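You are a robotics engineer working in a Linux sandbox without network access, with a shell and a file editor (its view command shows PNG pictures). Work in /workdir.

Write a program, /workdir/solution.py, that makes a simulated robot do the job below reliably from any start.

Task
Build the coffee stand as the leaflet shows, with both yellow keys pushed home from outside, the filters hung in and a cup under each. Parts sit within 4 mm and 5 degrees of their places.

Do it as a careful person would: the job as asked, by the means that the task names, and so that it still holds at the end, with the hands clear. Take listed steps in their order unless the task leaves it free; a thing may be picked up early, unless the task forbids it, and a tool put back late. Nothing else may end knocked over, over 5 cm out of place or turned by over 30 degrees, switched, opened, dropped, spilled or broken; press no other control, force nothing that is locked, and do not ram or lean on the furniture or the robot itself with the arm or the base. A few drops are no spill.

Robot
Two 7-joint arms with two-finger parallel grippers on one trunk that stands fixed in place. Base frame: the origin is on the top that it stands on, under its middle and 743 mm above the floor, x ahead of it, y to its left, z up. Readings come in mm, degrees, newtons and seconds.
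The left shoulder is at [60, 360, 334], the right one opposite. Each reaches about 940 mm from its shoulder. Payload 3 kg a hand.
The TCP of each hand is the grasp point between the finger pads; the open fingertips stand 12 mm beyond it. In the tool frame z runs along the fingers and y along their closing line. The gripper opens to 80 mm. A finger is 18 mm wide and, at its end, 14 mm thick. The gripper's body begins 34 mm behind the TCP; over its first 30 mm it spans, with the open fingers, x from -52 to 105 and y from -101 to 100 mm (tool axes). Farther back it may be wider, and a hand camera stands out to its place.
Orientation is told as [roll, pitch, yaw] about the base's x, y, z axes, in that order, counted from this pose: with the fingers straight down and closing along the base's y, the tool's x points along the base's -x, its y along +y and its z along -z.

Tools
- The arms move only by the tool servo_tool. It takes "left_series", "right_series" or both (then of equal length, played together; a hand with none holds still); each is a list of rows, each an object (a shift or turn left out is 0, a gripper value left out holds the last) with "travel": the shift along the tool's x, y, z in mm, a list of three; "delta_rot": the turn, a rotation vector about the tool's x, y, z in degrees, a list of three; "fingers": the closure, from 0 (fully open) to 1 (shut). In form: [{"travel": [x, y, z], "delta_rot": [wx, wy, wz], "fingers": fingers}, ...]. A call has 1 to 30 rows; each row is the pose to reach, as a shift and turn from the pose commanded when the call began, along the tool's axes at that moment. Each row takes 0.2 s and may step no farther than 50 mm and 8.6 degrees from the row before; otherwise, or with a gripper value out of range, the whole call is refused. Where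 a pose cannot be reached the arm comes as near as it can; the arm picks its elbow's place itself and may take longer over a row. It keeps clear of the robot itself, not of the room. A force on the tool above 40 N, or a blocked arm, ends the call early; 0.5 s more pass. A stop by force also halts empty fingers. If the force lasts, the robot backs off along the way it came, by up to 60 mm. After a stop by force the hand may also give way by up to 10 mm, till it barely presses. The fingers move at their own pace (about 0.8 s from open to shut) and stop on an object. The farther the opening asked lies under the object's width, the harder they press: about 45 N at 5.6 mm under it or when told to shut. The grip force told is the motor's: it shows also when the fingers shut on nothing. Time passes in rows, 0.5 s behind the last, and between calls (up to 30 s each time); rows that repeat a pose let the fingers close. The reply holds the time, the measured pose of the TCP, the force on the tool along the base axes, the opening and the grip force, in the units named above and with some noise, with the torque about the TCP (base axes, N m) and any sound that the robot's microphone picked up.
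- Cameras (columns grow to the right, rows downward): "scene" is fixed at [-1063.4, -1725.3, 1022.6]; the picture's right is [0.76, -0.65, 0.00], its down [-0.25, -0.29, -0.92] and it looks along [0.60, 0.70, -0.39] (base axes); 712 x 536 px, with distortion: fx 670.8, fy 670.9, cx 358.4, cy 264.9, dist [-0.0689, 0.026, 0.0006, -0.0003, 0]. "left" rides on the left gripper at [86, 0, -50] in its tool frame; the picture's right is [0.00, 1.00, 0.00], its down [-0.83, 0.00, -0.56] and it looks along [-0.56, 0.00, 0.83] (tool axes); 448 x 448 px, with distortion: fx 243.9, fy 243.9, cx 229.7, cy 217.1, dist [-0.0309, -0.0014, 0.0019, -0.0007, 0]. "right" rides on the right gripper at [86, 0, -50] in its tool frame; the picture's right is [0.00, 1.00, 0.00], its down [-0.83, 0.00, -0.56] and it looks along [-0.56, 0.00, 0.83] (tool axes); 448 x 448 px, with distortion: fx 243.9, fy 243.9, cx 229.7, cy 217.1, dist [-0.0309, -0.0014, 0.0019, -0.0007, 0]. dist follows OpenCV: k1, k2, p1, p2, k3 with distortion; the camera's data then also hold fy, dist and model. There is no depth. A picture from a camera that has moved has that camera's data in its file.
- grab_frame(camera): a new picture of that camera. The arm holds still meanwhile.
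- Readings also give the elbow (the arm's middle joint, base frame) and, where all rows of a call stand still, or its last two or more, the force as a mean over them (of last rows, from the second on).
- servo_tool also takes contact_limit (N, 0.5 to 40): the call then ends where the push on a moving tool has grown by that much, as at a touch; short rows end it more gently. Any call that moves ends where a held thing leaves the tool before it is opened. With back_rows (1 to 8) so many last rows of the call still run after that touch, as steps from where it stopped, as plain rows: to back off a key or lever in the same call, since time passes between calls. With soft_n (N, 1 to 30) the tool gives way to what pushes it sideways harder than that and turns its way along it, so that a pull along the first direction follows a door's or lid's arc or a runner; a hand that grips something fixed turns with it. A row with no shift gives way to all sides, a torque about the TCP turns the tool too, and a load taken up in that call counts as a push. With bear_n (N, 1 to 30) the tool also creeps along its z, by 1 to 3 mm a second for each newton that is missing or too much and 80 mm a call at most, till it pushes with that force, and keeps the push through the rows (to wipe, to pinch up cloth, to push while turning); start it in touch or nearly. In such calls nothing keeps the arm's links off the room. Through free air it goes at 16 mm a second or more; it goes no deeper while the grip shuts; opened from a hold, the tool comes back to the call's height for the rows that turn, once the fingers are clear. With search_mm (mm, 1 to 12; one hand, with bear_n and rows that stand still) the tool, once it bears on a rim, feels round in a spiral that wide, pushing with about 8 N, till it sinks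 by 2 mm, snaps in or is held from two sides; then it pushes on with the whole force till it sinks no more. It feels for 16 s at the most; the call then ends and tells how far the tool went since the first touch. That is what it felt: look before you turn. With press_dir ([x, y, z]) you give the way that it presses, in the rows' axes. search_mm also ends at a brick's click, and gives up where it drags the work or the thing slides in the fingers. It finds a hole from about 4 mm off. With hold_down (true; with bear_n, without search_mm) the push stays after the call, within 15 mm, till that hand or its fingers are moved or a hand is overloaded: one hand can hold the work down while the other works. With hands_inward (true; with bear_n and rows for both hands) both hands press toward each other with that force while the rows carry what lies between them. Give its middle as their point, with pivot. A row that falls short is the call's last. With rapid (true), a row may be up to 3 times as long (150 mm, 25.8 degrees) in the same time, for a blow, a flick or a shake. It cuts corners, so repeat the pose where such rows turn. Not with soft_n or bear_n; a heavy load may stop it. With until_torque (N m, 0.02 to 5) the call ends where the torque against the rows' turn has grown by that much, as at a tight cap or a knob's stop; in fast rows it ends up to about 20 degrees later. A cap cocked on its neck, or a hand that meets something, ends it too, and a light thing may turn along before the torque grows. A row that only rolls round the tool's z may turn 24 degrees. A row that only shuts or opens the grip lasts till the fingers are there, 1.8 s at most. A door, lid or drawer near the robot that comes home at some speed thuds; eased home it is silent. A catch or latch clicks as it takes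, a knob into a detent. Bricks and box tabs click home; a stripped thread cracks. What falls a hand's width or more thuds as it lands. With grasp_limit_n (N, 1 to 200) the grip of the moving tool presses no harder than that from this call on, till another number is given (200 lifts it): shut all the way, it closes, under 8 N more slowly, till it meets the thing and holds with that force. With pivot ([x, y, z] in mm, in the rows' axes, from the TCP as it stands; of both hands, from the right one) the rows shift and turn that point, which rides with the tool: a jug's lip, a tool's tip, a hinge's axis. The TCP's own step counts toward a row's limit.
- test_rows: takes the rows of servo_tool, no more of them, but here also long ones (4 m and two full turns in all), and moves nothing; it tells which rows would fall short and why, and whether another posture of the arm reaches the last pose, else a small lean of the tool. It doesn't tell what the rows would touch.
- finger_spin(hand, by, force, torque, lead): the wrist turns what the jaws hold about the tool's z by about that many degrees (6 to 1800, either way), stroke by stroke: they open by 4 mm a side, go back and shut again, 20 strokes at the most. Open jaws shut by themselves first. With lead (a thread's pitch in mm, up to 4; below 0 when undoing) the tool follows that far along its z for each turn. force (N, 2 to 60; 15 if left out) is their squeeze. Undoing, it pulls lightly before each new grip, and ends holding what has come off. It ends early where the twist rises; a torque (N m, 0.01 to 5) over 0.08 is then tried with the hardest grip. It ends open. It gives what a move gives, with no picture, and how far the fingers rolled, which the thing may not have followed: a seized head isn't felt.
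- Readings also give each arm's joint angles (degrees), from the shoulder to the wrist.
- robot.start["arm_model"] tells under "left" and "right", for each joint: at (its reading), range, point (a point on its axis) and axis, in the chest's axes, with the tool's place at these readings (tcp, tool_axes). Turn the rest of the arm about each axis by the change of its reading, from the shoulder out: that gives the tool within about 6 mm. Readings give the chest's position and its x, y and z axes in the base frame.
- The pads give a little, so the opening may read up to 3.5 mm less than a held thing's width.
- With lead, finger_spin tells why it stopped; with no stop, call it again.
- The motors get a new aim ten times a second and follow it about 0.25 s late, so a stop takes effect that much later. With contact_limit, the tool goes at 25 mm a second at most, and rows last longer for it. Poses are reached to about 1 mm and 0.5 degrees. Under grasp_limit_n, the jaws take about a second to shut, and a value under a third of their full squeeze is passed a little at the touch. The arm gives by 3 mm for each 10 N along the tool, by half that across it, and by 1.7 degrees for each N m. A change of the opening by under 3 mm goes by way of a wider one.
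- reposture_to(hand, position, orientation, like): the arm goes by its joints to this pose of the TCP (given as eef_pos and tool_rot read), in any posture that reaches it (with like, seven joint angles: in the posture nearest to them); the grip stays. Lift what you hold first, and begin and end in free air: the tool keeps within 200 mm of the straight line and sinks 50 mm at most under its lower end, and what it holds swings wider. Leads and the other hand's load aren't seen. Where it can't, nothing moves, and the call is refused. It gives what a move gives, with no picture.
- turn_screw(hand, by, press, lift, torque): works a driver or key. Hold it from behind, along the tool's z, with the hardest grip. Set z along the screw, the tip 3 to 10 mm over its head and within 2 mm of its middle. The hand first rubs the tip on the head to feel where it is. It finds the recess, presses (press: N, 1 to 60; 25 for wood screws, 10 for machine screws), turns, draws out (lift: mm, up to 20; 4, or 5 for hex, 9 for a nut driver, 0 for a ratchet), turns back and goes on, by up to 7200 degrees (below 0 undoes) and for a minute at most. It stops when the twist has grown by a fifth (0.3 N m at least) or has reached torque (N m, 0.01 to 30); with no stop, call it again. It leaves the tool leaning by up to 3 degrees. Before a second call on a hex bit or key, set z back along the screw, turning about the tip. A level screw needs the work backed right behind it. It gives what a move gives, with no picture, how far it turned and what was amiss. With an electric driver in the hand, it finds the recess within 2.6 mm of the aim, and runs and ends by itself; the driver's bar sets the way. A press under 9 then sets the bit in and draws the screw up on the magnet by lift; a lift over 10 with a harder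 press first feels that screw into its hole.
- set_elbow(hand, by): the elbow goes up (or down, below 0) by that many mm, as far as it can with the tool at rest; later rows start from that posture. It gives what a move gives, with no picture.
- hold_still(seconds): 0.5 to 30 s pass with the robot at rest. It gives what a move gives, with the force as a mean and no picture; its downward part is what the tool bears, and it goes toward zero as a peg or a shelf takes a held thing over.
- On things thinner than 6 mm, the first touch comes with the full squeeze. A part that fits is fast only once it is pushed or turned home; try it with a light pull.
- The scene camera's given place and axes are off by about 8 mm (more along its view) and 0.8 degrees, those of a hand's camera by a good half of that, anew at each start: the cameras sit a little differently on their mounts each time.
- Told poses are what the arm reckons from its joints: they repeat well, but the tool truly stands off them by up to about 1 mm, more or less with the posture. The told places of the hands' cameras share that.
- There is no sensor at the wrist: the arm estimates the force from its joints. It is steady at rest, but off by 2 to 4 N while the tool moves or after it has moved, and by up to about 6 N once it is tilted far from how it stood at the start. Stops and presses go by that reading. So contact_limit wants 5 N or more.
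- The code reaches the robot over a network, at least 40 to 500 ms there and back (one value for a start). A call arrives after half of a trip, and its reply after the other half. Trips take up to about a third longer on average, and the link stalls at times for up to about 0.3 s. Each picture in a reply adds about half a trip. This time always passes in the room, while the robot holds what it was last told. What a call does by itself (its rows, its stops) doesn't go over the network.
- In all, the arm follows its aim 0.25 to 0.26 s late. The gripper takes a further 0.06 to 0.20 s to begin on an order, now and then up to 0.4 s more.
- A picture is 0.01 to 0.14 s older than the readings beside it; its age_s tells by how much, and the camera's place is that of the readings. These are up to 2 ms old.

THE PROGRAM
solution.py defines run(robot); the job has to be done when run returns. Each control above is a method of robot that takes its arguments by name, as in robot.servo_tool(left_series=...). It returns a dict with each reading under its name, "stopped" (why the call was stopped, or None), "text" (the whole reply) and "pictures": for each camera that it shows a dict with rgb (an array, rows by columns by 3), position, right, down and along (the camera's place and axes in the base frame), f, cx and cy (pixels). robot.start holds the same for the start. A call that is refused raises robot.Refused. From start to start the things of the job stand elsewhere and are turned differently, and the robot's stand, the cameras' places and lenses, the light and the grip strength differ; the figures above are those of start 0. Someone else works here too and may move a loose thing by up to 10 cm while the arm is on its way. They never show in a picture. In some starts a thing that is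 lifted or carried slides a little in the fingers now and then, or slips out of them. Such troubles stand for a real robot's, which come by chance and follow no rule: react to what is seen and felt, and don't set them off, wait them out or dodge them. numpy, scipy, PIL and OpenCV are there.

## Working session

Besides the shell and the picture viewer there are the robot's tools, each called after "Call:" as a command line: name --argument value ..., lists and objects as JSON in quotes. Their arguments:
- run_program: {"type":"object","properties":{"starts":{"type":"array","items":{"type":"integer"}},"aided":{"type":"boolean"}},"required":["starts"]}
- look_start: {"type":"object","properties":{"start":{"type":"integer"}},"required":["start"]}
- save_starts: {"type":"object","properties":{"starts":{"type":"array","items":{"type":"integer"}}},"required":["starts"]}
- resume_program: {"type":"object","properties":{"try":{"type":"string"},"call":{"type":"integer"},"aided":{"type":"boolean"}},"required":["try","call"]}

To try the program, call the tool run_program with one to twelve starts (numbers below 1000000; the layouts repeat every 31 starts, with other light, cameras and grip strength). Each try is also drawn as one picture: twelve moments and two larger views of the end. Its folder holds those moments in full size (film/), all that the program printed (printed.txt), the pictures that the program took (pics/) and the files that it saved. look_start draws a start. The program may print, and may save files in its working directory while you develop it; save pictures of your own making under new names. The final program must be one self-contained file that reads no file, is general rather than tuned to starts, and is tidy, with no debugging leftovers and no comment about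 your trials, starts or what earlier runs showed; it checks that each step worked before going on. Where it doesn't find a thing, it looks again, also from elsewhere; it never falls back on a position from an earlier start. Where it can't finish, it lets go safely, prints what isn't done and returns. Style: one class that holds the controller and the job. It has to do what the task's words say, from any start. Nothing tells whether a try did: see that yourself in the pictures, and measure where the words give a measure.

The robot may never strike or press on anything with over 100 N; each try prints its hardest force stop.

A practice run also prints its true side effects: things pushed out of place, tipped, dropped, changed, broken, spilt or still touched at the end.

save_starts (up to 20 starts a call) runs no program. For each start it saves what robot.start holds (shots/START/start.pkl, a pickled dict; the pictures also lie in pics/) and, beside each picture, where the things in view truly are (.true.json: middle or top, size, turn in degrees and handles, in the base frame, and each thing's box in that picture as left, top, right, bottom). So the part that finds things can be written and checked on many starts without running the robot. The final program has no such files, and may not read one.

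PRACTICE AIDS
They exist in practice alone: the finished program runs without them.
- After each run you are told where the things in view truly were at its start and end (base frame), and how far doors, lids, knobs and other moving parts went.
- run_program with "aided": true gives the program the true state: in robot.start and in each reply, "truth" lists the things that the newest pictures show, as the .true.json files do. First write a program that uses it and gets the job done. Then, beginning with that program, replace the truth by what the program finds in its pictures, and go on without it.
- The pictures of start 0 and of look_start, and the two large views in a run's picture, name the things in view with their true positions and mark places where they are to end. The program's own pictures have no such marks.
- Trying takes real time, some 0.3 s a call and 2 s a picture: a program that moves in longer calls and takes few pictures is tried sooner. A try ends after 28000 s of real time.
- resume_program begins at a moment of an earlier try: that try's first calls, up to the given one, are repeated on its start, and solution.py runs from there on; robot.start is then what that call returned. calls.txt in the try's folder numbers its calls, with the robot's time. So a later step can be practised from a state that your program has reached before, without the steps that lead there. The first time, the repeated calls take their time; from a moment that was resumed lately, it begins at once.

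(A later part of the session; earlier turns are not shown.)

```bash
cd /workdir && ls && for f in src/*.py; do echo "=== $f"; cat $f; done
```

```text
__pycache__
_sol.py
build.py
data.py
dev.py
geo.py
kin.py
lib0.py
meas.py
mont.py
pics
runs
shots
solution.py
src
start0
sv
t1.py
tab.py
v
=== src/00_head.py
"""Builds the two-cup coffee stand: uprights, cups, filter board, keys, filters.

The parts are found with the hand cameras by fitting their shapes to the pictures. Grasps and
paths are planned against those shapes, joints are closed by feel, and every step is checked.
Lengths are in mm, forces in N; poses are 4 x 4 matrices in the robot's base frame.
"""
import itertools
from types import SimpleNamespace as Record

import cv2
import numpy as np
from scipy.spatial.transform import Rotation


# ---------------------------------------------------------------------------------- poses

def pose(position=(0, 0, 0), rotation=np.eye(3)):
    matrix = np.eye(4)
    matrix[:3, :3], matrix[:3, 3] = rotation, position
    return matrix


def shift(x=0.0, y=0.0, z=0.0):
    return pose((x, y, z))


def turn(axes, *degrees):
    angles = degrees if len(degrees) > 1 else degrees[0]
    return pose(rotation=Rotation.from_euler(axes, angles, degrees=True).as_matrix())


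def twist(step):
    """The pose of a shift step[:3] and a rotation vector step[3:] in radians."""
    return pose(step[:3], Rotation.from_rotvec(step[3:]).as_matrix())


def inverse(matrix):
    return pose(-matrix[:3, 3] @ matrix[:3, :3], matrix[:3, :3].T)


def carry(matrix, points):
    return np.asarray(points, float) @ matrix[:3, :3].T + matrix[:3, 3]


def moved(matrix, vector):
    return pose(matrix[:3, 3] + vector, matrix[:3, :3])


def gap(first, second):
    """The distance and the angle in degrees between two poses."""
    angle = Rotation.from_matrix(first[:3, :3].T @ second[:3, :3]).magnitude()
    return np.linalg.norm(first[:3, 3] - second[:3, 3]), np.degrees(angle)


def blend(first, second, share):
    spin = Rotation.from_matrix(first[:3, :3].T @ second[:3, :3]).as_rotvec()
    return pose(first[:3, 3] + share * (second[:3, 3] - first[:3, 3]),
                first[:3, :3] @ Rotation.from_rotvec(share * spin).as_matrix())


def heading(matrix, axis=0):
    return np.degrees(np.arctan2(matrix[1, axis], matrix[0, axis]))


def unit(vectors):
    return vectors / np.maximum(np.linalg.norm(vectors, axis=-1, keepdims=True), 1e-9)


=== src/10_shapes.py
# --------------------------------------------------------------------------------- shapes

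def box(low, high, frame=np.eye(4)):
    low, high = np.minimum(low, high), np.maximum(low, high)
    return Record(frame=frame @ pose((low + high) / 2), half=(high - low) / 2, profile=None)


def shell(profile, half, frame=np.eye(4)):
    """All within `half` of a line of (radius, height) points that is spun about z."""
    return Record(frame=frame, half=half, profile=np.array(profile, float))


def solid_distance(solid, points):
    local = (points - solid.frame[:3, 3]) @ solid.frame[:3, :3]
    if solid.profile is None:
        over = np.abs(local) - solid.half
        return np.linalg.norm(np.maximum(over, 0), axis=1) + np.minimum(over.max(1), 0)
    spans = np.diff(solid.profile, axis=0)
    offsets = np.c_[np.hypot(local[:, 0], local[:, 1]), local[:, 2]][:, None] - solid.profile[:-1]
    along = np.clip((offsets * spans).sum(2) / (spans ** 2).sum(1), 0, 1)
    return np.linalg.norm(offsets - along[..., None] * spans, axis=2).min(1) - solid.half


def shape_distance(body, points):
    """The signed distance from points, given in a shape's frame, to that shape."""
    distance = np.min([solid_distance(solid, points) for solid in body.solids], axis=0)
    for hole in body.holes:
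        distance = np.maximum(distance, -solid_distance(hole, points))
    return distance


def corners(solid):
    signs = np.array(list(itertools.product((-1, 1), repeat=3)))
    if solid.profile is None:
        return carry(solid.frame, signs * solid.half)
    radius, heights = solid.profile[:, 0].max(), solid.profile[:, 1]
    half = np.array([radius, radius, np.ptp(heights) / 2]) + solid.half
    return carry(solid.frame, signs * half + [0, 0, (heights.min() + heights.max()) / 2])


def ring(x, radius, z):
    angles = np.linspace(0, 2 * np.pi, 49)
    return np.c_[x + radius * np.cos(angles), radius * np.sin(angles), np.full(49, z)]


def frame_line(x, half_x, half_y, z):
    return [(x + a * half_x, b * half_y, z) for a, b in ((1, 1), (-1, 1), (-1, -1), (1, -1), (1, 1))]


def resample(line, step):
    """Evenly spaced points on a line through corners, and its direction at each."""
    line = np.array(line, float)
    reach = np.r_[0, np.cumsum(np.linalg.norm(np.diff(line, axis=0), axis=1))]
    places = np.arange(step / 2, reach[-1], step)
    piece = np.searchsorted(reach, places) - 1
    directions = unit(np.diff(line, axis=0))[piece]
    return line[piece] + directions * (places - reach[piece])[:, None], directions


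def shape(solids, holes=(), lines=(), rounds=()):
    """A body with the sharp edges (lines) and spun outlines (rounds) that pictures show of it."""
    hull = np.vstack([corners(solid) for solid in solids])
    samples = [resample(line, 0.5) for line in lines] or [(np.zeros((0, 3)), np.zeros((0, 3)))]
    return Record(solids=solids, holes=holes, low=hull.min(0), high=hull.max(0),
                  points=np.vstack([s[0] for s in samples]),
                  directions=np.vstack([s[1] for s in samples]),
                  rounds=[(frame, *resample(profile, 0.5)) for frame, profile in rounds])


def outline(body, eye):
    """Points and directions of a shape's edges as seen from an eye in the shape's frame."""
    points, directions = [body.points], [body.directions]
    for frame, profile, slope in body.rounds:
        x, y, z = carry(inverse(frame), eye)
        cosine = (profile[:, 0] - slope[:, 0] / slope[:, 1] * (profile[:, 1] - z)) / np.hypot(x, y)
        seen = np.abs(cosine) < 0.9
        for side in (-1, 1):
            angle = np.arctan2(y, x) + side * np.arccos(cosine[seen])
            spun = np.c_[np.cos(angle), np.sin(angle), np.ones(len(angle))]
            points.append(carry(frame, spun * profile[seen][:, [0, 0, 1]]))
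            directions.append(spun * slope[seen][:, [0, 0, 1]] @ frame[:3, :3].T)
    return np.vstack(points), np.vstack(directions)


SIDES = (-1, 1)
MORTISE_X, SEAT_X = 125.0, 52.0         # from the stand's middle to an upright and to a cup
BASE_TOP, SEAT_Z, TENON = 30.0, 27.0, 20.0
SHOULDER_Z, BOARD_TOP = 200.0, 214.0    # the filter board's underside and top in the stand
ALONG_X = turn('y', 90)                 # spins a profile about x instead of z
SHEET = turn('y', -58)                  # the leaflet's face: x up the sheet, z out of it
BAG = [(31.5, 0), (30.3, -12), (27.5, -32), (23, -53), (17.5, -69), (11, -79), (4, -84.3)]
GRIP_X, GRIP_Z, GRIP_RADIUS = (60.0, 105.0), 8.5, 6.5   # the green grip of a filter


def base_shape():
    mortises = [box((s * MORTISE_X - 7.5, -18.5, 9), (s * MORTISE_X + 7.5, 18.5, 40)) for s in SIDES]
    seats = [shell([(0, SEAT_Z + 5), (26, SEAT_Z + 5)], 5, shift(s * SEAT_X)) for s in SIDES]
    lines = [frame_line(0, 155, 65, BASE_TOP)]
    lines += [frame_line(s * MORTISE_X, 7.5, 18.5, BASE_TOP) for s in SIDES]
    return shape([box((-155, -65, 0), (155, 65, BASE_TOP))], mortises + seats, lines)


def board_shape():
    holes = [box((s * MORTISE_X - 7.5, -16.5, -9), (s * MORTISE_X + 7.5, 16.5, 23)) for s in SIDES]
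    holes += [shell([(0, -9), (0, 23)], 34, shift(s * SEAT_X)) for s in SIDES]
    lines = [frame_line(0, 155, 50, 14)] + [ring(s * SEAT_X, 34, 14) for s in SIDES]
    lines += [frame_line(s * MORTISE_X, 7.5, 16.5, 14) for s in SIDES]
    return shape([box((-155, -50, 0), (155, 50, 14))], holes, lines)


def upright_shape():
    """Lying flat, x runs from its foot to its head, and z through its thickness."""
    solids = [box((0, -18, -7), (20, 18, 7)), box((20, -25, -7), (190, 25, 7)),
              box((190, -16, -7), (228, 16, 7))]
    half = [(3, 18), (20, 18), (20, 25), (190, 25), (190, 16), (222, 16)]
    lines = [[(x, s * y, z) for x, y in half] for s in SIDES for z in (-7, 7)]
    lines += [frame_line(209, 5, 5.5, z) for z in (-7, 7)]
    lines += [[(x, -14, s * z), (x, 14, s * z)] for x, z in ((0, 6), (228, 5.5)) for s in SIDES]
    return shape(solids, [box((204, -5.5, -9), (214, 5.5, 9))], lines)


def key_shape():
    """The origin lies under the head's front; x runs along the shank to the tip."""
    solids = [box((-20, -8, 0), (0, 8, 22)), box((0, -5, 0), (24, 5, 9)), box((24, -4, 0), (34, 4, 7))]
    lines = [frame_line(-10, 10, 8, 22), [(34, -3, 6), (34, 3, 6)]]
    lines += [[(1, s * 5, 9), (24, s * 5, 9), (34, s * 3, 6)] for s in SIDES]
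    lines += [[(x, s * 8, 3), (x, s * 8, 20)] for x in (-20, 0) for s in SIDES]
    return shape(solids, (), lines)


def cup_shape():
    """The handle points along x."""
    wall = shell([(0, 1.5), (23, 1.5), (25.5, 5), (26.5, 56.5)], 1.5)
    handle = [(29, 0, 48), (42, 0, 48), (48, 0, 43), (48, 0, 26), (42, 0, 19), (29, 0, 16)]
    return shape([wall, box((27, -4, 14), (51, 4, 51))], (),
                 [ring(0, 28, 57), ring(0, 25, 57)] + [np.add(handle, (0, s * 3.5, 0)) for s in SIDES],
                 [(np.eye(4), [(27, 8), (28, 52)])])


def filter_shape():
    """The origin is the middle of the rim's underside; the handle points along x."""
    axis = shift(z=GRIP_Z) @ ALONG_X
    near, far = GRIP_X
    solids = [shell([(r - 1.5, z + 0.5) for r, z in BAG] + [(0, -83.5)], 1.5),
              shell([(33, 3), (38, 3)], 3),
              shell([(0, 41), (0, near)], 2, shift(z=6) @ ALONG_X),
              shell([(0, near + 5), (0, far - 5)], GRIP_RADIUS, axis)]
    lines = [ring(0, 41, 6), ring(0, 41, 0), ring(0, 30, 6)]
    grip = [(4, near), (GRIP_RADIUS, near + 3), (GRIP_RADIUS, far - 3), (3, far)]
    return shape(solids, (), lines, [(np.eye(4), BAG), (axis, grip)])


def rack_shape():
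    solids = [box((-110, -50, 90), (110, 50, 100)), box((-110, -50, 0), (110, 50, 10))]
    solids += [box((s * 110, -50, 0), (s * 98, 50, 100)) for s in SIDES]
    holes = [shell([(0, 80), (0, 110)], 34, shift(s * SEAT_X)) for s in SIDES]
    lines = [frame_line(0, 110, 50, 100)] + [ring(s * SEAT_X, 34, 100) for s in SIDES]
    return shape(solids, holes, lines)


def leaflet_shape():
    """The origin is the middle of the sheet's lower edge; x points away from the reader."""
    solids = [box((0, -212, -8), (313, 212, 0), SHEET), box((25, -212, 0), (200, 212, 35)),
              box((95, -212, 0), (200, 212, 145))]
    return shape(solids, (), [carry(SHEET, frame_line(156, 156, 210, 0))])


def trunk_shape():
    """What stands fixed on the table: the camera mast and the feet of both arms."""
    solids = [shell([(0, 0), (0, 55)], 52, shift(-25)), box((-140, -35, 55), (32, 35, 105)),
              shell([(0, 90), (0, 900)], 26, shift(-5) @ turn('y', -9))]
    for side in SIDES:
        solids += [box((-102, side * 266, 0), (70, side * 454, 80)),
                   shell([(0, 0), (0, 85)], 72, shift(56, side * 360)),
                   shell([(0, 100), (0, 330)], 60, shift(60, side * 360))]
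    return shape(solids)


def hand_solids(opening):
    """The gripper with its camera, in the tool frame."""
    solids = [box((-20, -103, -100), (20, 103, -34)), box((-53, -17, -83), (-20, 17, -44)),
              box((-13, -14, -26), (13, 14, 2), shift(86, 0, -50) @ turn('y', -34)),
              box((0, -5, -5), (65, 5, 5), shift(25, 0, -98) @ turn('y', -24))]
    for side in SIDES:
        face = side * opening / 2
        solids += [box((-9, face, -5), (9, face + side * 14, 12)),
                   box((-9.5, face + side * 9, -14), (9.5, face + side * 20, -5)),
                   box((-10.5, face + side * 14, -34), (10.5, face + side * 27, -14))]
    return solids


def pad_edges(opening):
    """The edges of both dark finger pads, with the direction that leads off the pad."""
    edges = []
    for side in SIDES:
        inner, outer = side * (opening / 2 + 3), side * (opening / 2 + 8.5)
        edges += [([(9, inner, 12), (9, outer, 12)], (0, 0, 1)),
                  ([(9, outer, 11), (9, outer, -4)], (0, side, 0)),
                  ([(8, outer, -5), (-8, outer, -5)], (0, side, 0)),
                  ([(-9, outer, -5), (-9, inner, -5)], (-1, 0, 0))]
    samples = [(*resample(line, 1.5), away) for line, away in edges]
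    return (np.vstack([s[0] for s in samples]), np.vstack([s[1] for s in samples]),
            np.vstack([np.tile(s[2], (len(s[0]), 1)) for s in samples]))


SHAPES = dict(base=base_shape(), board=board_shape(), upright=upright_shape(), key=key_shape(),
              cup=cup_shape(), filter=filter_shape(), rack=rack_shape(), leaflet=leaflet_shape(),
              trunk=trunk_shape())


def distance_to(things, points, reach):
    """The signed distance from each point to the nearest thing, or `reach` where that is less."""
    reach = np.broadcast_to(reach, len(points)).astype(float)
    nearest = reach.copy()
    if not len(points):
        return nearest
    low, high = points.min(0) - reach.max(), points.max(0) + reach.max()
    for thing in things:
        body = SHAPES[thing.kind]
        middle = carry(thing.pose, (body.low + body.high) / 2)
        extent = np.abs(thing.pose[:3, :3]) @ (body.high - body.low) / 2
        if (middle + extent < low).any() or (middle - extent > high).any():
            continue
        local = (points - middle) @ thing.pose[:3, :3]
        near = np.flatnonzero((np.abs(local) - (body.high - body.low) / 2).max(1) < reach)
        if len(near):
            found = shape_distance(body, local[near] + (body.low + body.high) / 2)
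            nearest[near] = np.minimum(nearest[near], found)
    return nearest


=== src/20_class.py
HANDS = ('left', 'right')
DOWN = turn('y', 180)                               # the tool at roll, pitch and yaw zero
MOUNT = pose((86, 0, -50), Rotation.from_matrix(
    [[0, -0.8268, -0.5625], [1, 0, 0], [0, -0.5625, 0.8268]]).as_matrix())   # a hand's camera
FLAT = np.array([1, 1, 0, 0, 0, 1], bool)           # how a thing on a level top is free to move
FREE = np.ones(6, bool)


class CoffeeStand:
    """The controller for both arms, and the job."""

    def __init__(self, robot):
        self.robot = robot
        self.state = robot.start
        self.things = [Record(kind='trunk', pose=np.eye(4))]
        self.mount = {hand: MOUNT for hand in HANDS}

=== src/30_fit.py
    # ------------------------------------------------------------------------- pictures

    def tool(self, hand):
        return pose(self.state[hand + '_eef_pos']) @ turn('xyz', *self.state[hand + '_tool_rot']) @ DOWN

    def make_view(self, hand, picture):
        rgb = np.ascontiguousarray(picture['rgb'])
        shade = cv2.cvtColor(rgb.astype(np.float32), cv2.COLOR_RGB2YCrCb) * np.float32([1, 2.5, 2.5])
        shade *= 100 / max(float(np.median(shade[:280, :, 0])), 30)
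        view = Record(hand=hand, tool=self.tool(hand), opening=self.state[hand + '_opening'], rgb=rgb,
                      shade=cv2.GaussianBlur(shade, (0, 0), 0.6), wobble=np.zeros(6), free=None,
                      focal=np.array([picture['f'], picture.get('fy', picture['f'])]),
                      centre=np.array([picture['cx'], picture['cy']]),
                      lens=np.array(picture.get('dist', np.zeros(5)), float))
        if TOLD: view.tool = pose(picture['position'], Rotation.from_matrix(np.stack([picture['right'], picture['down'], picture['along']], 1)).as_matrix()) @ inverse(MOUNT)  #DEV
        return view

    def camera(self, view):
        return view.tool @ self.mount[view.hand] @ twist(view.wobble)

    @staticmethod
    def pixels(view, local):
        """Where points, given in the camera's frame, show in the picture."""
        x, y = np.clip(local[:, :2] / np.maximum(local[:, 2:], 1), -2, 2).T
        k1, k2, p1, p2, k3 = view.lens
        square = x * x + y * y
        scale = 1 + square * (k1 + square * (k2 + square * k3))
        bent = np.c_[x * scale + 2 * p1 * x * y + p2 * (square + 2 * x * x),
                     y * scale + 2 * p2 * x * y + p1 * (square + 2 * y * y)]
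        return np.where(local[:, 2:] > 1, bent * view.focal + view.centre, -1e4)

    def project(self, view, points):
        return self.pixels(view, carry(inverse(self.camera(view)), points))

    def rays(self, view, pixels):
        matrix = np.r_[np.c_[np.diag(view.focal), view.centre], [[0, 0, 1]]]
        flat = cv2.undistortPoints(np.array(pixels, float).reshape(-1, 1, 2), matrix, view.lens)[:, 0]
        return unit(np.c_[flat, np.ones(len(flat))]) @ self.camera(view)[:3, :3].T

    @staticmethod
    def sample(image, pixels):
        """The picture's values at pixels of any array shape."""
        flat = pixels.reshape(-1, 2).astype(np.float32)
        grid = np.resize(flat, (len(flat) // 1024 + 1, 1024, 2))
        values = cv2.remap(image, grid, None, cv2.INTER_LINEAR)
        return values.reshape(-1, *image.shape[2:])[:len(flat)].reshape(*pixels.shape[:-1], *image.shape[2:])

    def in_picture(self, view, pixels):
        """Which pixels lie within the picture and clear of the gripper."""
        if view.free is None:
            view.free = np.zeros(view.rgb.shape[:2], np.uint8)
            view.free[4:-4, 4:-4] = 1
            body, _, _, _, *fingers = hand_solids(view.opening)
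            pieces = [corners(box((-20, y, -50), (20, y + 30, -33))) for y in range(-105, 105, 30)]
            pieces += [np.r_[corners(a), corners(b)] for a, b in zip(fingers, fingers[1:])
                       if a.frame[1, 3] * b.frame[1, 3] > 0]
            for piece in pieces:
                spots = self.pixels(view, carry(inverse(self.mount[view.hand]), piece))
                hull = cv2.convexHull(spots.round().astype(np.int32))
                cv2.fillConvexPoly(view.free, hull, 0)
                cv2.polylines(view.free, [hull], True, 0, 9)
        column, row = np.clip(pixels.round().astype(int), 0, np.array(view.free.shape[::-1]) - 1).T
        return view.free[row, column] > 0

    def in_sight(self, view, points, things):
        """Which points are neither out of the picture nor behind one of the things."""
        seen = self.in_picture(view, self.project(view, points))
        rays = self.camera(view)[:3, 3] - points[seen]
        steps = np.r_[1.5, 3, 5, 7, np.arange(10, 60, 4), np.arange(60, 330, 7)]
        within = steps < np.linalg.norm(rays, axis=1)[:, None] - 10
        probes = points[seen][:, None] + unit(rays)[:, None] * steps[:, None]
        hit = np.zeros(within.shape, bool)
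        limit = np.broadcast_to(np.where(steps < 10, -0.4, np.where(steps < 60, 0.0, 1.5)), within.shape)
        hit[within] = distance_to(things, probes[within], 2.0) < limit[within]
        seen[seen] = ~hit.any(1)
        return seen

    # -------------------------------------------------------------- fitting shapes to edges

    def visible_edges(self, thing, view, others):
        """A thing's edge points and directions, in its own frame, a few pixels apart in a view."""
        eye = carry(inverse(thing.pose), self.camera(view)[:3, 3])
        points, directions = outline(SHAPES[thing.kind], eye)
        spacing = 0.5 * view.focal[0] / np.linalg.norm(points - eye, axis=1)
        apart = 5 if thing.kind in ('base', 'board', 'rack', 'leaflet') else 3
        keep = np.diff(np.cumsum(spacing) // apart, prepend=0) > 0
        points, directions = points[keep], directions[keep]
        lengthwise = np.abs((unit(points - eye) * directions).sum(1)) > 0.93
        seen = self.in_sight(view, carry(thing.pose, points), [thing] + others) & ~lengthwise
        return points[seen], directions[seen]

    def match_edges(self, view, local, directions, reach):
        """How far across each modelled edge the picture's edge lies, with weight and gradient."""
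        spots = self.pixels(view, local)
        along = unit(self.pixels(view, local + 0.5 * directions) - spots)
        across = along[:, ::-1] * [1, -1]
        steps = np.arange(-reach - 1, reach + 1.01, 0.5)
        grid = (spots[:, None, None] + steps[:, None, None] * across[:, None, None]
                + np.array([-1.2, 0, 1.2])[:, None] * along[:, None, None])
        profile = self.sample(view.shade, grid).mean(2)
        slope = np.linalg.norm(profile[:, 2:] - profile[:, :-2], axis=2)
        before, middle, after, steps = slope[:, :-2], slope[:, 1:-1], slope[:, 2:], steps[2:-2]
        peaks = (middle >= after) & (middle > before)
        best = np.arange(len(local)), np.argmax(peaks * middle * np.exp(-0.5 * (steps / reach) ** 2), 1)
        bend = np.maximum(2 * middle[best] - before[best] - after[best], 1e-6)
        error = np.where(peaks[best], steps[best[1]] + 0.25 * (after[best] - before[best]) / bend, 0)
        strength = peaks[best] * np.clip((middle[best] - 2) / 8, 0, 1)
        gradient = np.c_[across, -(across * local[:, :2]).sum(1) / local[:, 2]] * view.focal[0] / local[:, 2:]
        return error, strength, gradient

    def fit(self, things, views, freedom=FLAT, reaches=(6, 4, 3, 2, 2), calibrate=False):
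        """Moves the things till their edges lie on those in the views, and rates the result.

        `freedom` tells which shifts and turns are free. With `calibrate`, the mounts of the
        cameras are fitted too, with the finger pads as marks that are fixed to the tool.
        """
        count = len(things)
        total = 6 * (count + 2 + len(views))
        stiffness = np.r_[np.tile(np.where(freedom, [0.02] * 3 + [5.0] * 3, 1e12), count),
                          np.tile([0.01] * 3 + [1e4] * 3 if calibrate else [1e12] * 6, 2),
                          np.tile([3.0] * 3 + [4e5] * 3 if len(views) > 1 else [1e12] * 6, len(views))]
        for view in views:
            view.wobble = np.zeros(6)
        for stage, reach in enumerate(reaches):
            if stage in (0, 2):
                edges = {(i, k): self.visible_edges(thing, view, [t for t in self.things if t is not thing])
                         for i, view in enumerate(views) for k, thing in enumerate(things)}
            normal, pull = np.diag(stiffness), np.zeros(total)
            pull[6 * count + 12:] = -stiffness[6 * count + 12:] * np.ravel([v.wobble for v in views])
            tally = np.zeros((count, 2))
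            for i, view in enumerate(views):
                camera = self.camera(view)
                mount_at = 6 * (count + HANDS.index(view.hand)) + np.arange(6)
                targets = [(k, inverse(camera) @ thing.pose, *edges[i, k]) for k, thing in enumerate(things)]
                if calibrate:
                    targets.append((None, inverse(self.mount[view.hand]), *pad_edges(view.opening)[:2]))
                for k, seen_at, points, directions in targets:
                    if not len(points):
                        continue
                    local = carry(seen_at, points)
                    error, strength, gradient = self.match_edges(view, local, directions @ seen_at[:3, :3].T, reach)
                    weight = strength / (1 + (error / (0.15 + reach / 4)) ** 2)
                    rows, at = -np.c_[gradient, np.cross(local, gradient)], mount_at
                    if k is not None:
                        push = gradient @ camera[:3, :3].T
                        lever = (points - SHAPES[things[k].kind].points.mean(0)) @ things[k].pose[:3, :3].T
                        rows = np.c_[rows, rows, push, np.cross(lever, push)]
                        at = np.r_[at, 6 * (count + 2 + i) + np.arange(6), 6 * k + np.arange(6)]
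                        tally[k] += (strength * (np.abs(error) < 1)).sum(), len(error)
                    normal[np.ix_(at, at)] += rows.T @ (rows * weight[:, None])
                    pull[at] += rows.T @ (weight * error)
            steps = np.linalg.solve(normal, pull).reshape(-1, 6)
            for thing, step, (matched, seen) in zip(things, steps, tally):
                middle = pose(carry(thing.pose, SHAPES[thing.kind].points.mean(0)))
                thing.pose = middle @ twist(step * freedom) @ inverse(middle) @ thing.pose
                thing.match, thing.seen = matched / max(seen, 1), seen
            for hand, step in zip(HANDS, steps[count:]):
                self.mount[hand] = self.mount[hand] @ twist(step * calibrate)
            for view, step in zip(views, steps[count + 2:]):
                view.wobble = view.wobble + step
        self.last_wobble = [v.wobble for v in views]  #DEV
        for view in views:
            view.wobble = np.zeros(6)

    def find_pads(self, hand, views):
        """Sets a camera's place on its hand from where the finger pads show."""
        dark = np.log(np.median([cv2.GaussianBlur(v.rgb.max(2), (0, 0), 1) for v in views], axis=0) + 5)
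        points, _, away = pad_edges(views[0].opening)
        outside, inside = (carry(inverse(MOUNT), points + s * away) for s in (1.2, -1.2))
        offset = np.zeros(3)
        for spread, step in (((16, 16, 26), 2.0), ((2, 2, 4), 0.5)):
            grid = np.array(list(itertools.product(*[np.arange(-s, s + 0.1, step) for s in spread]))) + offset
            off, on = (self.sample(dark.astype(np.float32), self.pixels(
                views[0], (side - grid[:, None]).reshape(-1, 3))).reshape(len(grid), -1)
                for side in (outside, inside))
            offset = grid[np.argmax(np.clip(off - on, -0.5, 0.5).mean(1))]
        self.mount[hand] = MOUNT @ pose(offset)
```

```bash
cd /workdir && for f in build.py dev.py t1.py kin.py data.py lib0.py mont.py geo.py tab.py; do echo "=== $f"; cat $f; done
```

```text
=== build.py
import glob,sys,re
def source(dev=True,skip=()):
    t=''.join(open(f).read() for f in sorted(glob.glob('/workdir/src/*.py')) if not any(s in f for s in skip))
    if not dev: t=''.join(l for l in t.splitlines(True) if not l.rstrip().endswith('#DEV'))
    return t
if __name__=='__main__':
    mode=sys.argv[1] if len(sys.argv)>1 else 'dev'
    t=source(mode!='final')
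    if mode!='final':
        t+='\n\n'+open('/workdir/devhook.py').read()
        if mode!='dev': t+='\n\n'+open(mode).read()
    compile(t,'solution.py','exec'); open('/workdir/solution.py','w').write(t)
=== dev.py
import build,pickle,time,sys
open('/workdir/_sol.py','w').write(build.source()+'\nTOLD=False\n')
import _sol
from _sol import *
from data import load
from mont import mont
np.set_printoptions(precision=2,suppress=True,linewidth=200)
KIND={'cloth filter':'filter','coffee stand base':'base','enamel cup':'cup','filter board':'board','filter drying rack':'rack','leaflet':'leaflet','painted upright':'upright','tenon key':'key'}
def mk(n,extra=()):
    S,T=load(n); job=CoffeeStand(Record(start=S[0]['start'])); V=[]
    for s in list(S)+list(extra):
        job.state=s['st']; V.append(job.make_view(s['cam'],s['pic']))
    return job,V,T
def true_thing(t):
    k=KIND[t['name']]; P=pose([*t['centre'][:2],0])@turn('z',t['yaw'])
    if k=='rack': P=P@turn('z',90)
    if k=='key': P=P@turn('z',180)@shift(-7)
    if k=='cup': P=P@shift(-11.5)
    if k=='upright': P=P@shift(-114,0,7)
    if k=='leaflet': P=P@turn('z',90)@shift(-78)
    return Record(kind=k,pose=P)
def overlay(job,view,things,scale=2,crop=None,gain=None,flip=True):
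    im=view.rgb[...,::-1].astype(float); im=np.clip(im*(gain or 110/np.median(im)),0,255).astype(np.uint8)
    x0=y0=0
    if crop is not None:
        c=job.project(view,np.array([crop[0]],float))[0]; r=crop[1]; x0,y0=int(c[0]-r),int(c[1]-r)
        im=cv2.warpAffine(im,np.float32([[1,0,-x0],[0,1,-y0]]),(2*r,2*r))
    im=cv2.resize(im,None,fx=scale,fy=scale,interpolation=cv2.INTER_CUBIC)
    for t in things:
        if t.kind=='trunk': continue
        p,d=job.visible_edges(t,view,[o for o in job.things if o is not t])
        if len(p):
            for u in (job.project(view,carry(t.pose,p))-[x0,y0]+.5)*scale-.5:
                cv2.circle(im,(int(u[0]*16),int(u[1]*16)),14,(255,0,255) if t.kind!='upright' else (255,255,0),-1,cv2.LINE_AA,4)
    return np.ascontiguousarray(im[::-1,::-1]) if flip else im
def calib(job,V,T):
    for h in HANDS: job.find_pads(h,[v for v in V if v.hand==h][:6])
    th=[true_thing(t) for t in T]; job.things+=[t for t in th if t.kind not in('filter','upright')]
    bb=[t for t in th if t.kind in('base','board')]
    job.fit(bb,V,reaches=(6,5,4,3,2,2,2),calibrate=True); return th,bb
def dm(job,h):
    D=inverse(MOUNT)@job.mount[h]; return np.r_[D[:3,3],np.degrees(Rotation.from_matrix(D[:3,:3]).as_rotvec())]
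=== t1.py
from dev import *
for told in (False,True):
    _sol.TOLD=told; W={'left':[],'right':[]};E=[];M=[]
    for n in range(0,31,2):
        job,V,T=mk(n); t0=time.time(); th,bb=calib(job,V,T)
        for v,w in zip(V,job.last_wobble):
            if np.abs(w).max()>0: W[v.hand].append(np.r_[job.camera(v)[:3,:3]@w[:3],np.degrees(w[3:])])
        tr=[true_thing(t) for t in T if KIND[t['name']] in('base','board')]
        E+=[(a.pose-b.pose)[:2,3] for a,b in zip(bb,tr)];M+=[dm(job,h) for h in HANDS]
        if not told and n<12: print(n,dm(job,'left'),dm(job,'right'),[round(b.match,2) for b in bb],round(time.time()-t0,1))
    print(told,'E',np.mean(E,0),np.std(E,0),'M',np.mean(M,0),np.std(M,0))
    for h in HANDS: print(h,np.mean(W[h],0),np.std(W[h],0))
=== kin.py
import numpy as np
from scipy.spatial.transform import Rotation as Rot
def skew(a): return np.array([[0,-a[2],a[1]],[a[2],0,-a[0]],[-a[1],a[0],0.]])
class Arm:
    def __init__(s,start,h):
        m=start['arm_model'][h]; c=np.array(start['chest position']); A=np.array(start['chest axes']).T
        s.q0=np.radians(m['at']); s.lim=np.radians(m['range']); s.P=np.array(m['point'])@A.T+c
        s.A=np.array(m['axis'])@A.T; s.A/=np.linalg.norm(s.A,axis=1)[:,None]
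        s.tcp=A@m['tcp']+c; s.R=Rot.from_matrix(A@np.array(m['tool_axes']).T).as_matrix()
        s.K=np.array([skew(a) for a in s.A]); s.K2=s.K@s.K
    def fk(s,q):
        q=np.atleast_2d(q); n=len(q); R=np.tile(np.eye(3),(n,1,1)); t=np.zeros((n,3)); P=[];A=[]
        for j in range(7):
            d=q[:,j]-s.q0[j]; pj=R@s.P[j]+t; P.append(pj); A.append(R@s.A[j])
            R=R@(np.eye(3)+np.sin(d)[:,None,None]*s.K[j]+(1-np.cos(d))[:,None,None]*s.K2[j]); t=pj-R@s.P[j]
        return R@s.tcp+t,R@s.R,np.stack(P,1),np.stack(A,1)
    def ik(s,p,R,q,rest=None,it=60):
        q=np.atleast_2d(q).copy()
        for i in range(it):
            x,Q,P,A=s.fk(q)
            e=np.c_[(p-x)/300,Rot.from_matrix(R@Q.transpose(0,2,1)).as_rotvec()]
            J=np.concatenate([np.cross(A,x[:,None]-P)/300,A],2).transpose(0,2,1)
            z=np.zeros_like(q) if rest is None or i>it-8 else 0.2*(rest-q)
            dq=z+(J.transpose(0,2,1)@np.linalg.solve(J@J.transpose(0,2,1)+1e-3*np.eye(6),(e-(J@z[...,None])[...,0])[...,None]))[...,0]
            dq*=np.minimum(1,0.4/np.maximum(1e-9,np.abs(dq).max(1)))[:,None]
            q=np.clip(q+dq,s.lim[:,0]+.05,s.lim[:,1]-.05)
        return q,np.linalg.norm(e,axis=1)*300
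=== data.py
import pickle,numpy as np
def load(n):
    S=pickle.load(open(f'/workdir/sv/{n}.pkl','rb')); T={}
    for s in S:
        for t in s['truth'] or []: T[(t['name'],tuple(t['centre']))]=t
    return S,[T[k] for k in sorted(T)]
=== lib0.py
import numpy as np, pickle, time, os
from scipy.spatial.transform import Rotation as Rot
R0=np.diag([-1.,1.,-1.])
def rpy(r,p,y): return Rot.from_euler('xyz',[r,p,y],degrees=True).as_matrix()@R0
class X:
    def __init__(s,robot):
        s.r=robot; s.st=robot.start; s.shots=[]
    def pose(s,h): return np.array(s.st[h+'_eef_pos'],float), rpy(*s.st[h+'_tool_rot'])
    def rows(s,h,p,R,step=45,ast=8,f=None):
        p0,Ra=s.pose(h); d=Ra.T@(np.array(p,float)-p0); w=Rot.from_matrix(Ra.T@R).as_rotvec(degrees=True)
        n=int(max(1,np.ceil(np.linalg.norm(d)/step),np.ceil(np.linalg.norm(w)/ast)))
        rows=[dict(travel=(d*k/n).tolist(),delta_rot=(w*k/n).tolist()) for k in range(1,n+1)]
        if f is not None:
            for r in rows: r['fingers']=f
        return rows
    def go(s,h,p,R,f=None,step=45,ast=8,**kw):
        rows=s.rows(h,p,R,step,ast,f)
        t=time.time()
        s.st=s.r.servo_tool(**{h+'_series':rows[:30]},**kw)
        q,Q=s.pose(h)
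        print(h,'n',len(rows),'err',np.round(q-p,1),round(np.degrees(Rot.from_matrix(Q.T@R).magnitude()),2),s.st['stopped'],s.st[h+'_contact_force'],s.st[h+'_opening'],s.st[h+'_joint angles'],'t',s.st['t'],'pics',list(s.st.get('pictures',{})),round(time.time()-t,1))
        if len(rows)>30 and not s.st['stopped']: s.go(h,p,R,f,step,ast,**kw)
    def snap(s,h):
        r=s.r.grab_frame(camera=h)
        s.shots.append(dict(cam=h,pic=r['pictures'][h],st={k:v for k,v in s.st.items() if k not in('pictures',)},truth=r.get('truth')))
        return r
    def look(s,h,target,dist,R):
        al=R@np.array([-0.5625,0,0.8268]); c=np.array(target,float)-al*dist
        s.go(h,c-R@np.array([86,0,-50.]),R); return s.snap(h)
    def save(s): pickle.dump(s.shots,open('shots.pkl','wb'))
import sys; sys.path.insert(0,'/workdir')
from kin import Arm
REST=np.radians([0,0,0,120,0,60,0])
def torpy(R): return Rot.from_matrix(R@R0).as_euler('xyz',degrees=True)
def rep(s,h,p,R):
    a=Arm(s.r.start,h); q0=np.radians(s.st[h+'_joint angles'])
    q,e=a.ik(np.array(p,float),R,np.array([q0,REST]),REST)
    q=q[np.argmin(e.round(0)*10+np.abs(q-q0).max(1))]
    t=time.time();t0=s.st['t']
    try:
        s.st=s.r.reposture_to(hand=h,position=list(map(float,p)),orientation=torpy(R).tolist(),like=np.degrees(q).tolist())
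    except s.r.Refused as ex:
        print('refused',ex,np.degrees(q).round(),e);return False
    x,Q=s.pose(h)
    print('rep',h,'dq',np.degrees(np.abs(q-q0).max()).round(),'qerr',(s.st[h+'_joint angles']-np.degrees(q)).round(1),'err',(x-p).round(1),round(np.degrees(Rot.from_matrix(Q.T@R).magnitude()),2),'fk',(a.fk(np.radians(s.st[h+'_joint angles']))[0][0]-x).round(1),s.st['stopped'],'dt',round(s.st['t']-t0,1),round(time.time()-t,1))
    return True
X.rep=rep
def lookr(s,h,target,dist,R):
    al=R@np.array([-0.5625,0,0.8268]); c=np.array(target,float)-al*dist
    if s.rep(h,c-R@np.array([86,0,-50.]),R): return s.snap(h)
X.lookr=lookr
=== mont.py
import sys,cv2,numpy as np
def mont(files,out,cols,scale=1.0,labels=None):
    ims=[cv2.imread(f) if isinstance(f,str) else f for f in files]
    ims=[cv2.resize(i,None,fx=scale,fy=scale,interpolation=cv2.INTER_AREA if scale<1 else cv2.INTER_CUBIC) for i in ims]
    h=max(i.shape[0] for i in ims);w=max(i.shape[1] for i in ims)
    rows=(len(ims)+cols-1)//cols
    M=np.zeros((rows*h,cols*w,3),np.uint8)
    for k,i in enumerate(ims):
        if labels: cv2.putText(i,str(labels[k]),(4,16),0,0.5,(0,255,255),1)
        M[k//cols*h:k//cols*h+i.shape[0],k%cols*w:k%cols*w+i.shape[1]]=i
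    cv2.imwrite(out,M)
if __name__=='__main__':
    mont(sys.argv[4:],sys.argv[1],int(sys.argv[2]),float(sys.argv[3]),[f.split('/')[-1][:-4] for f in sys.argv[4:]])
=== geo.py
import numpy as np, cv2
def K(p): return np.array([[p['f'],0,p['cx']],[0,p['fy'],p['cy']],[0,0,1.]])
def Rc(p): return np.stack([p['right'],p['down'],p['along']],1)
def ray(p,uv):
    n=cv2.undistortPoints(np.array(uv,float).reshape(-1,1,2),K(p),p['dist']).reshape(-1,2)
    return np.c_[n,np.ones(len(n))]@Rc(p).T
def proj(p,X):
    c=(np.array(X,float).reshape(-1,3)-p['position'])@Rc(p)
    return cv2.projectPoints(c,np.zeros(3),np.zeros(3),K(p),p['dist'])[0].reshape(-1,2)
def plane(p,uv,z):
    d=ray(p,uv); return p['position']+d*((z-p['position'][2])/d[:,2])[:,None]
def tri(ps,uvs):
    A=np.zeros((3,3));b=np.zeros(3)
    for p,uv in zip(ps,uvs):
        d=ray(p,uv)[0];d/=np.linalg.norm(d);M=np.eye(3)-np.outer(d,d);A+=M;b+=M@p['position']
    return np.linalg.solve(A,b)
def rect(p,o,ex,ey,xr,yr,s,grid=20,gain=1):
    xs=np.arange(xr[0],xr[1],1/s);ys=np.arange(yr[0],yr[1],1/s)
    X=np.array(o,float)+xs[None,:,None]*np.array(ex,float)+ys[:,None,None]*np.array(ey,float)
    uv=proj(p,X.reshape(-1,3)).reshape(len(ys),len(xs),2).astype(np.float32)
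    im=cv2.remap(np.ascontiguousarray(p['rgb'][...,::-1]),uv[...,0],uv[...,1],cv2.INTER_CUBIC)
    im=np.clip(im*float(gain),0,255).astype(np.uint8)
    if grid:
        o2=im.copy()
        for x in range(int(np.ceil(xr[0]/grid))*grid,xr[1],grid):
            cv2.line(o2,(int((x-xr[0])*s),0),(int((x-xr[0])*s),9999),(255,255,0),1); cv2.putText(im,str(x),(int((x-xr[0])*s)+2,12),0,.4,(0,255,255));cv2.putText(o2,str(x),(int((x-xr[0])*s)+2,12),0,.4,(0,255,255))
        for y in range(int(np.ceil(yr[0]/grid))*grid,yr[1],grid):
            cv2.line(o2,(0,int((y-yr[0])*s)),(9999,int((y-yr[0])*s)),(255,255,0),1); cv2.putText(im,str(y),(2,int((y-yr[0])*s)-2),0,.4,(0,255,255));cv2.putText(o2,str(y),(2,int((y-yr[0])*s)-2),0,.4,(0,255,255))
        im=cv2.addWeighted(im,.7,o2,.3,0)
    return im
=== tab.py
import json,glob,sys,pickle
ab={'cloth filter':'F','coffee stand base':'B','enamel cup':'C','filter board':'D','filter drying rack':'R','leaflet':'L','painted upright':'U','tenon key':'K'}
for s in map(int,sys.argv[1:]):
    seen={}
    for f in glob.glob(f'shots/{s}/pics/*.true.json'):
        for t in json.load(open(f))['things']:
            seen[(t['name'],tuple(t['centre']))]=t
    print(s,' '.join('%s(%d,%d%s|%d%s)'%(ab.get(t['name'],t['name']),*t['centre'][:2],(',%d'%t['centre'][2] if t['name']=='cloth filter' else ''),t['yaw'],(' t%d'%t['tilt'] if t['name']=='cloth filter' else '')) for k,t in sorted(seen.items())))
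```

```bash
cd /workdir && sed -i 's/^from dev import \*/from dev import *\nimport _sol/' t1.py && time python3 t1.py
```

```text
0 [ 0.74  1.2   5.23 -0.26  0.32  0.22] [4.1  0.29 3.18 0.22 0.04 0.22] [np.float64(0.94), np.float64(0.96)] 0.5
2 [-1.13  0.3  -2.15 -0.15  0.18 -0.68] [ 0.02  4.72 -1.42  0.09  0.17 -0.19] [np.float64(0.94), np.float64(0.98)] 0.5
4 [ 1.79 -0.13  8.78  0.87 -0.07  0.08] [ 0.61  4.14  1.57 -0.4  -0.1  -0.23] [np.float64(0.86), np.float64(0.97)] 0.4
6 [ 1.07  2.42  8.17  0.08 -0.19 -0.1 ] [ 0.99  1.91 -1.11 -0.4   0.3   0.3 ] [np.float64(0.91), np.float64(0.96)] 0.4
8 [-0.12 -0.67  3.86  0.05 -0.55 -0.48] [-1.39  3.5   4.85 -0.14  0.06 -0.18] [np.float64(0.95), np.float64(0.93)] 0.5
10 [-1.83  4.26 -4.24 -0.11 -0.05 -0.29] [ 2.49 -4.54  1.95  0.68 -0.26 -0.68] [np.float64(0.89), np.float64(0.93)] 0.4
False E [ 0.17 -0.43] [0.5  0.51] M [ 0.21  0.53  1.86  0.11  0.1  -0.11] [2.59 2.84 4.36 0.35 0.27 0.28]
left [-0.02  0.05  0.57 -0.02  0.01  0.  ] [0.19 0.22 0.26 0.05 0.04 0.04]
right [ 0.02 -0.04  0.2  -0.01 -0.    0.  ] [0.16 0.27 0.29 0.04 0.03 0.03]
True E [-0.12 -0.32] [0.52 0.66] M [ 0.3   0.51  1.87  0.09  0.06 -0.08] [2.56 2.85 4.37 0.34 0.28 0.28]
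left [-0.02  0.04  0.51 -0.02  0.01  0.  ] [0.23 0.23 0.24 0.04 0.05 0.03]
right [ 0.02 -0.03  0.01 -0.01  0.    0.  ] [0.2  0.26 0.21 0.05 0.04 0.03]
real	0m18.697s
user	0m15.794s
sys	0m1.277s
```

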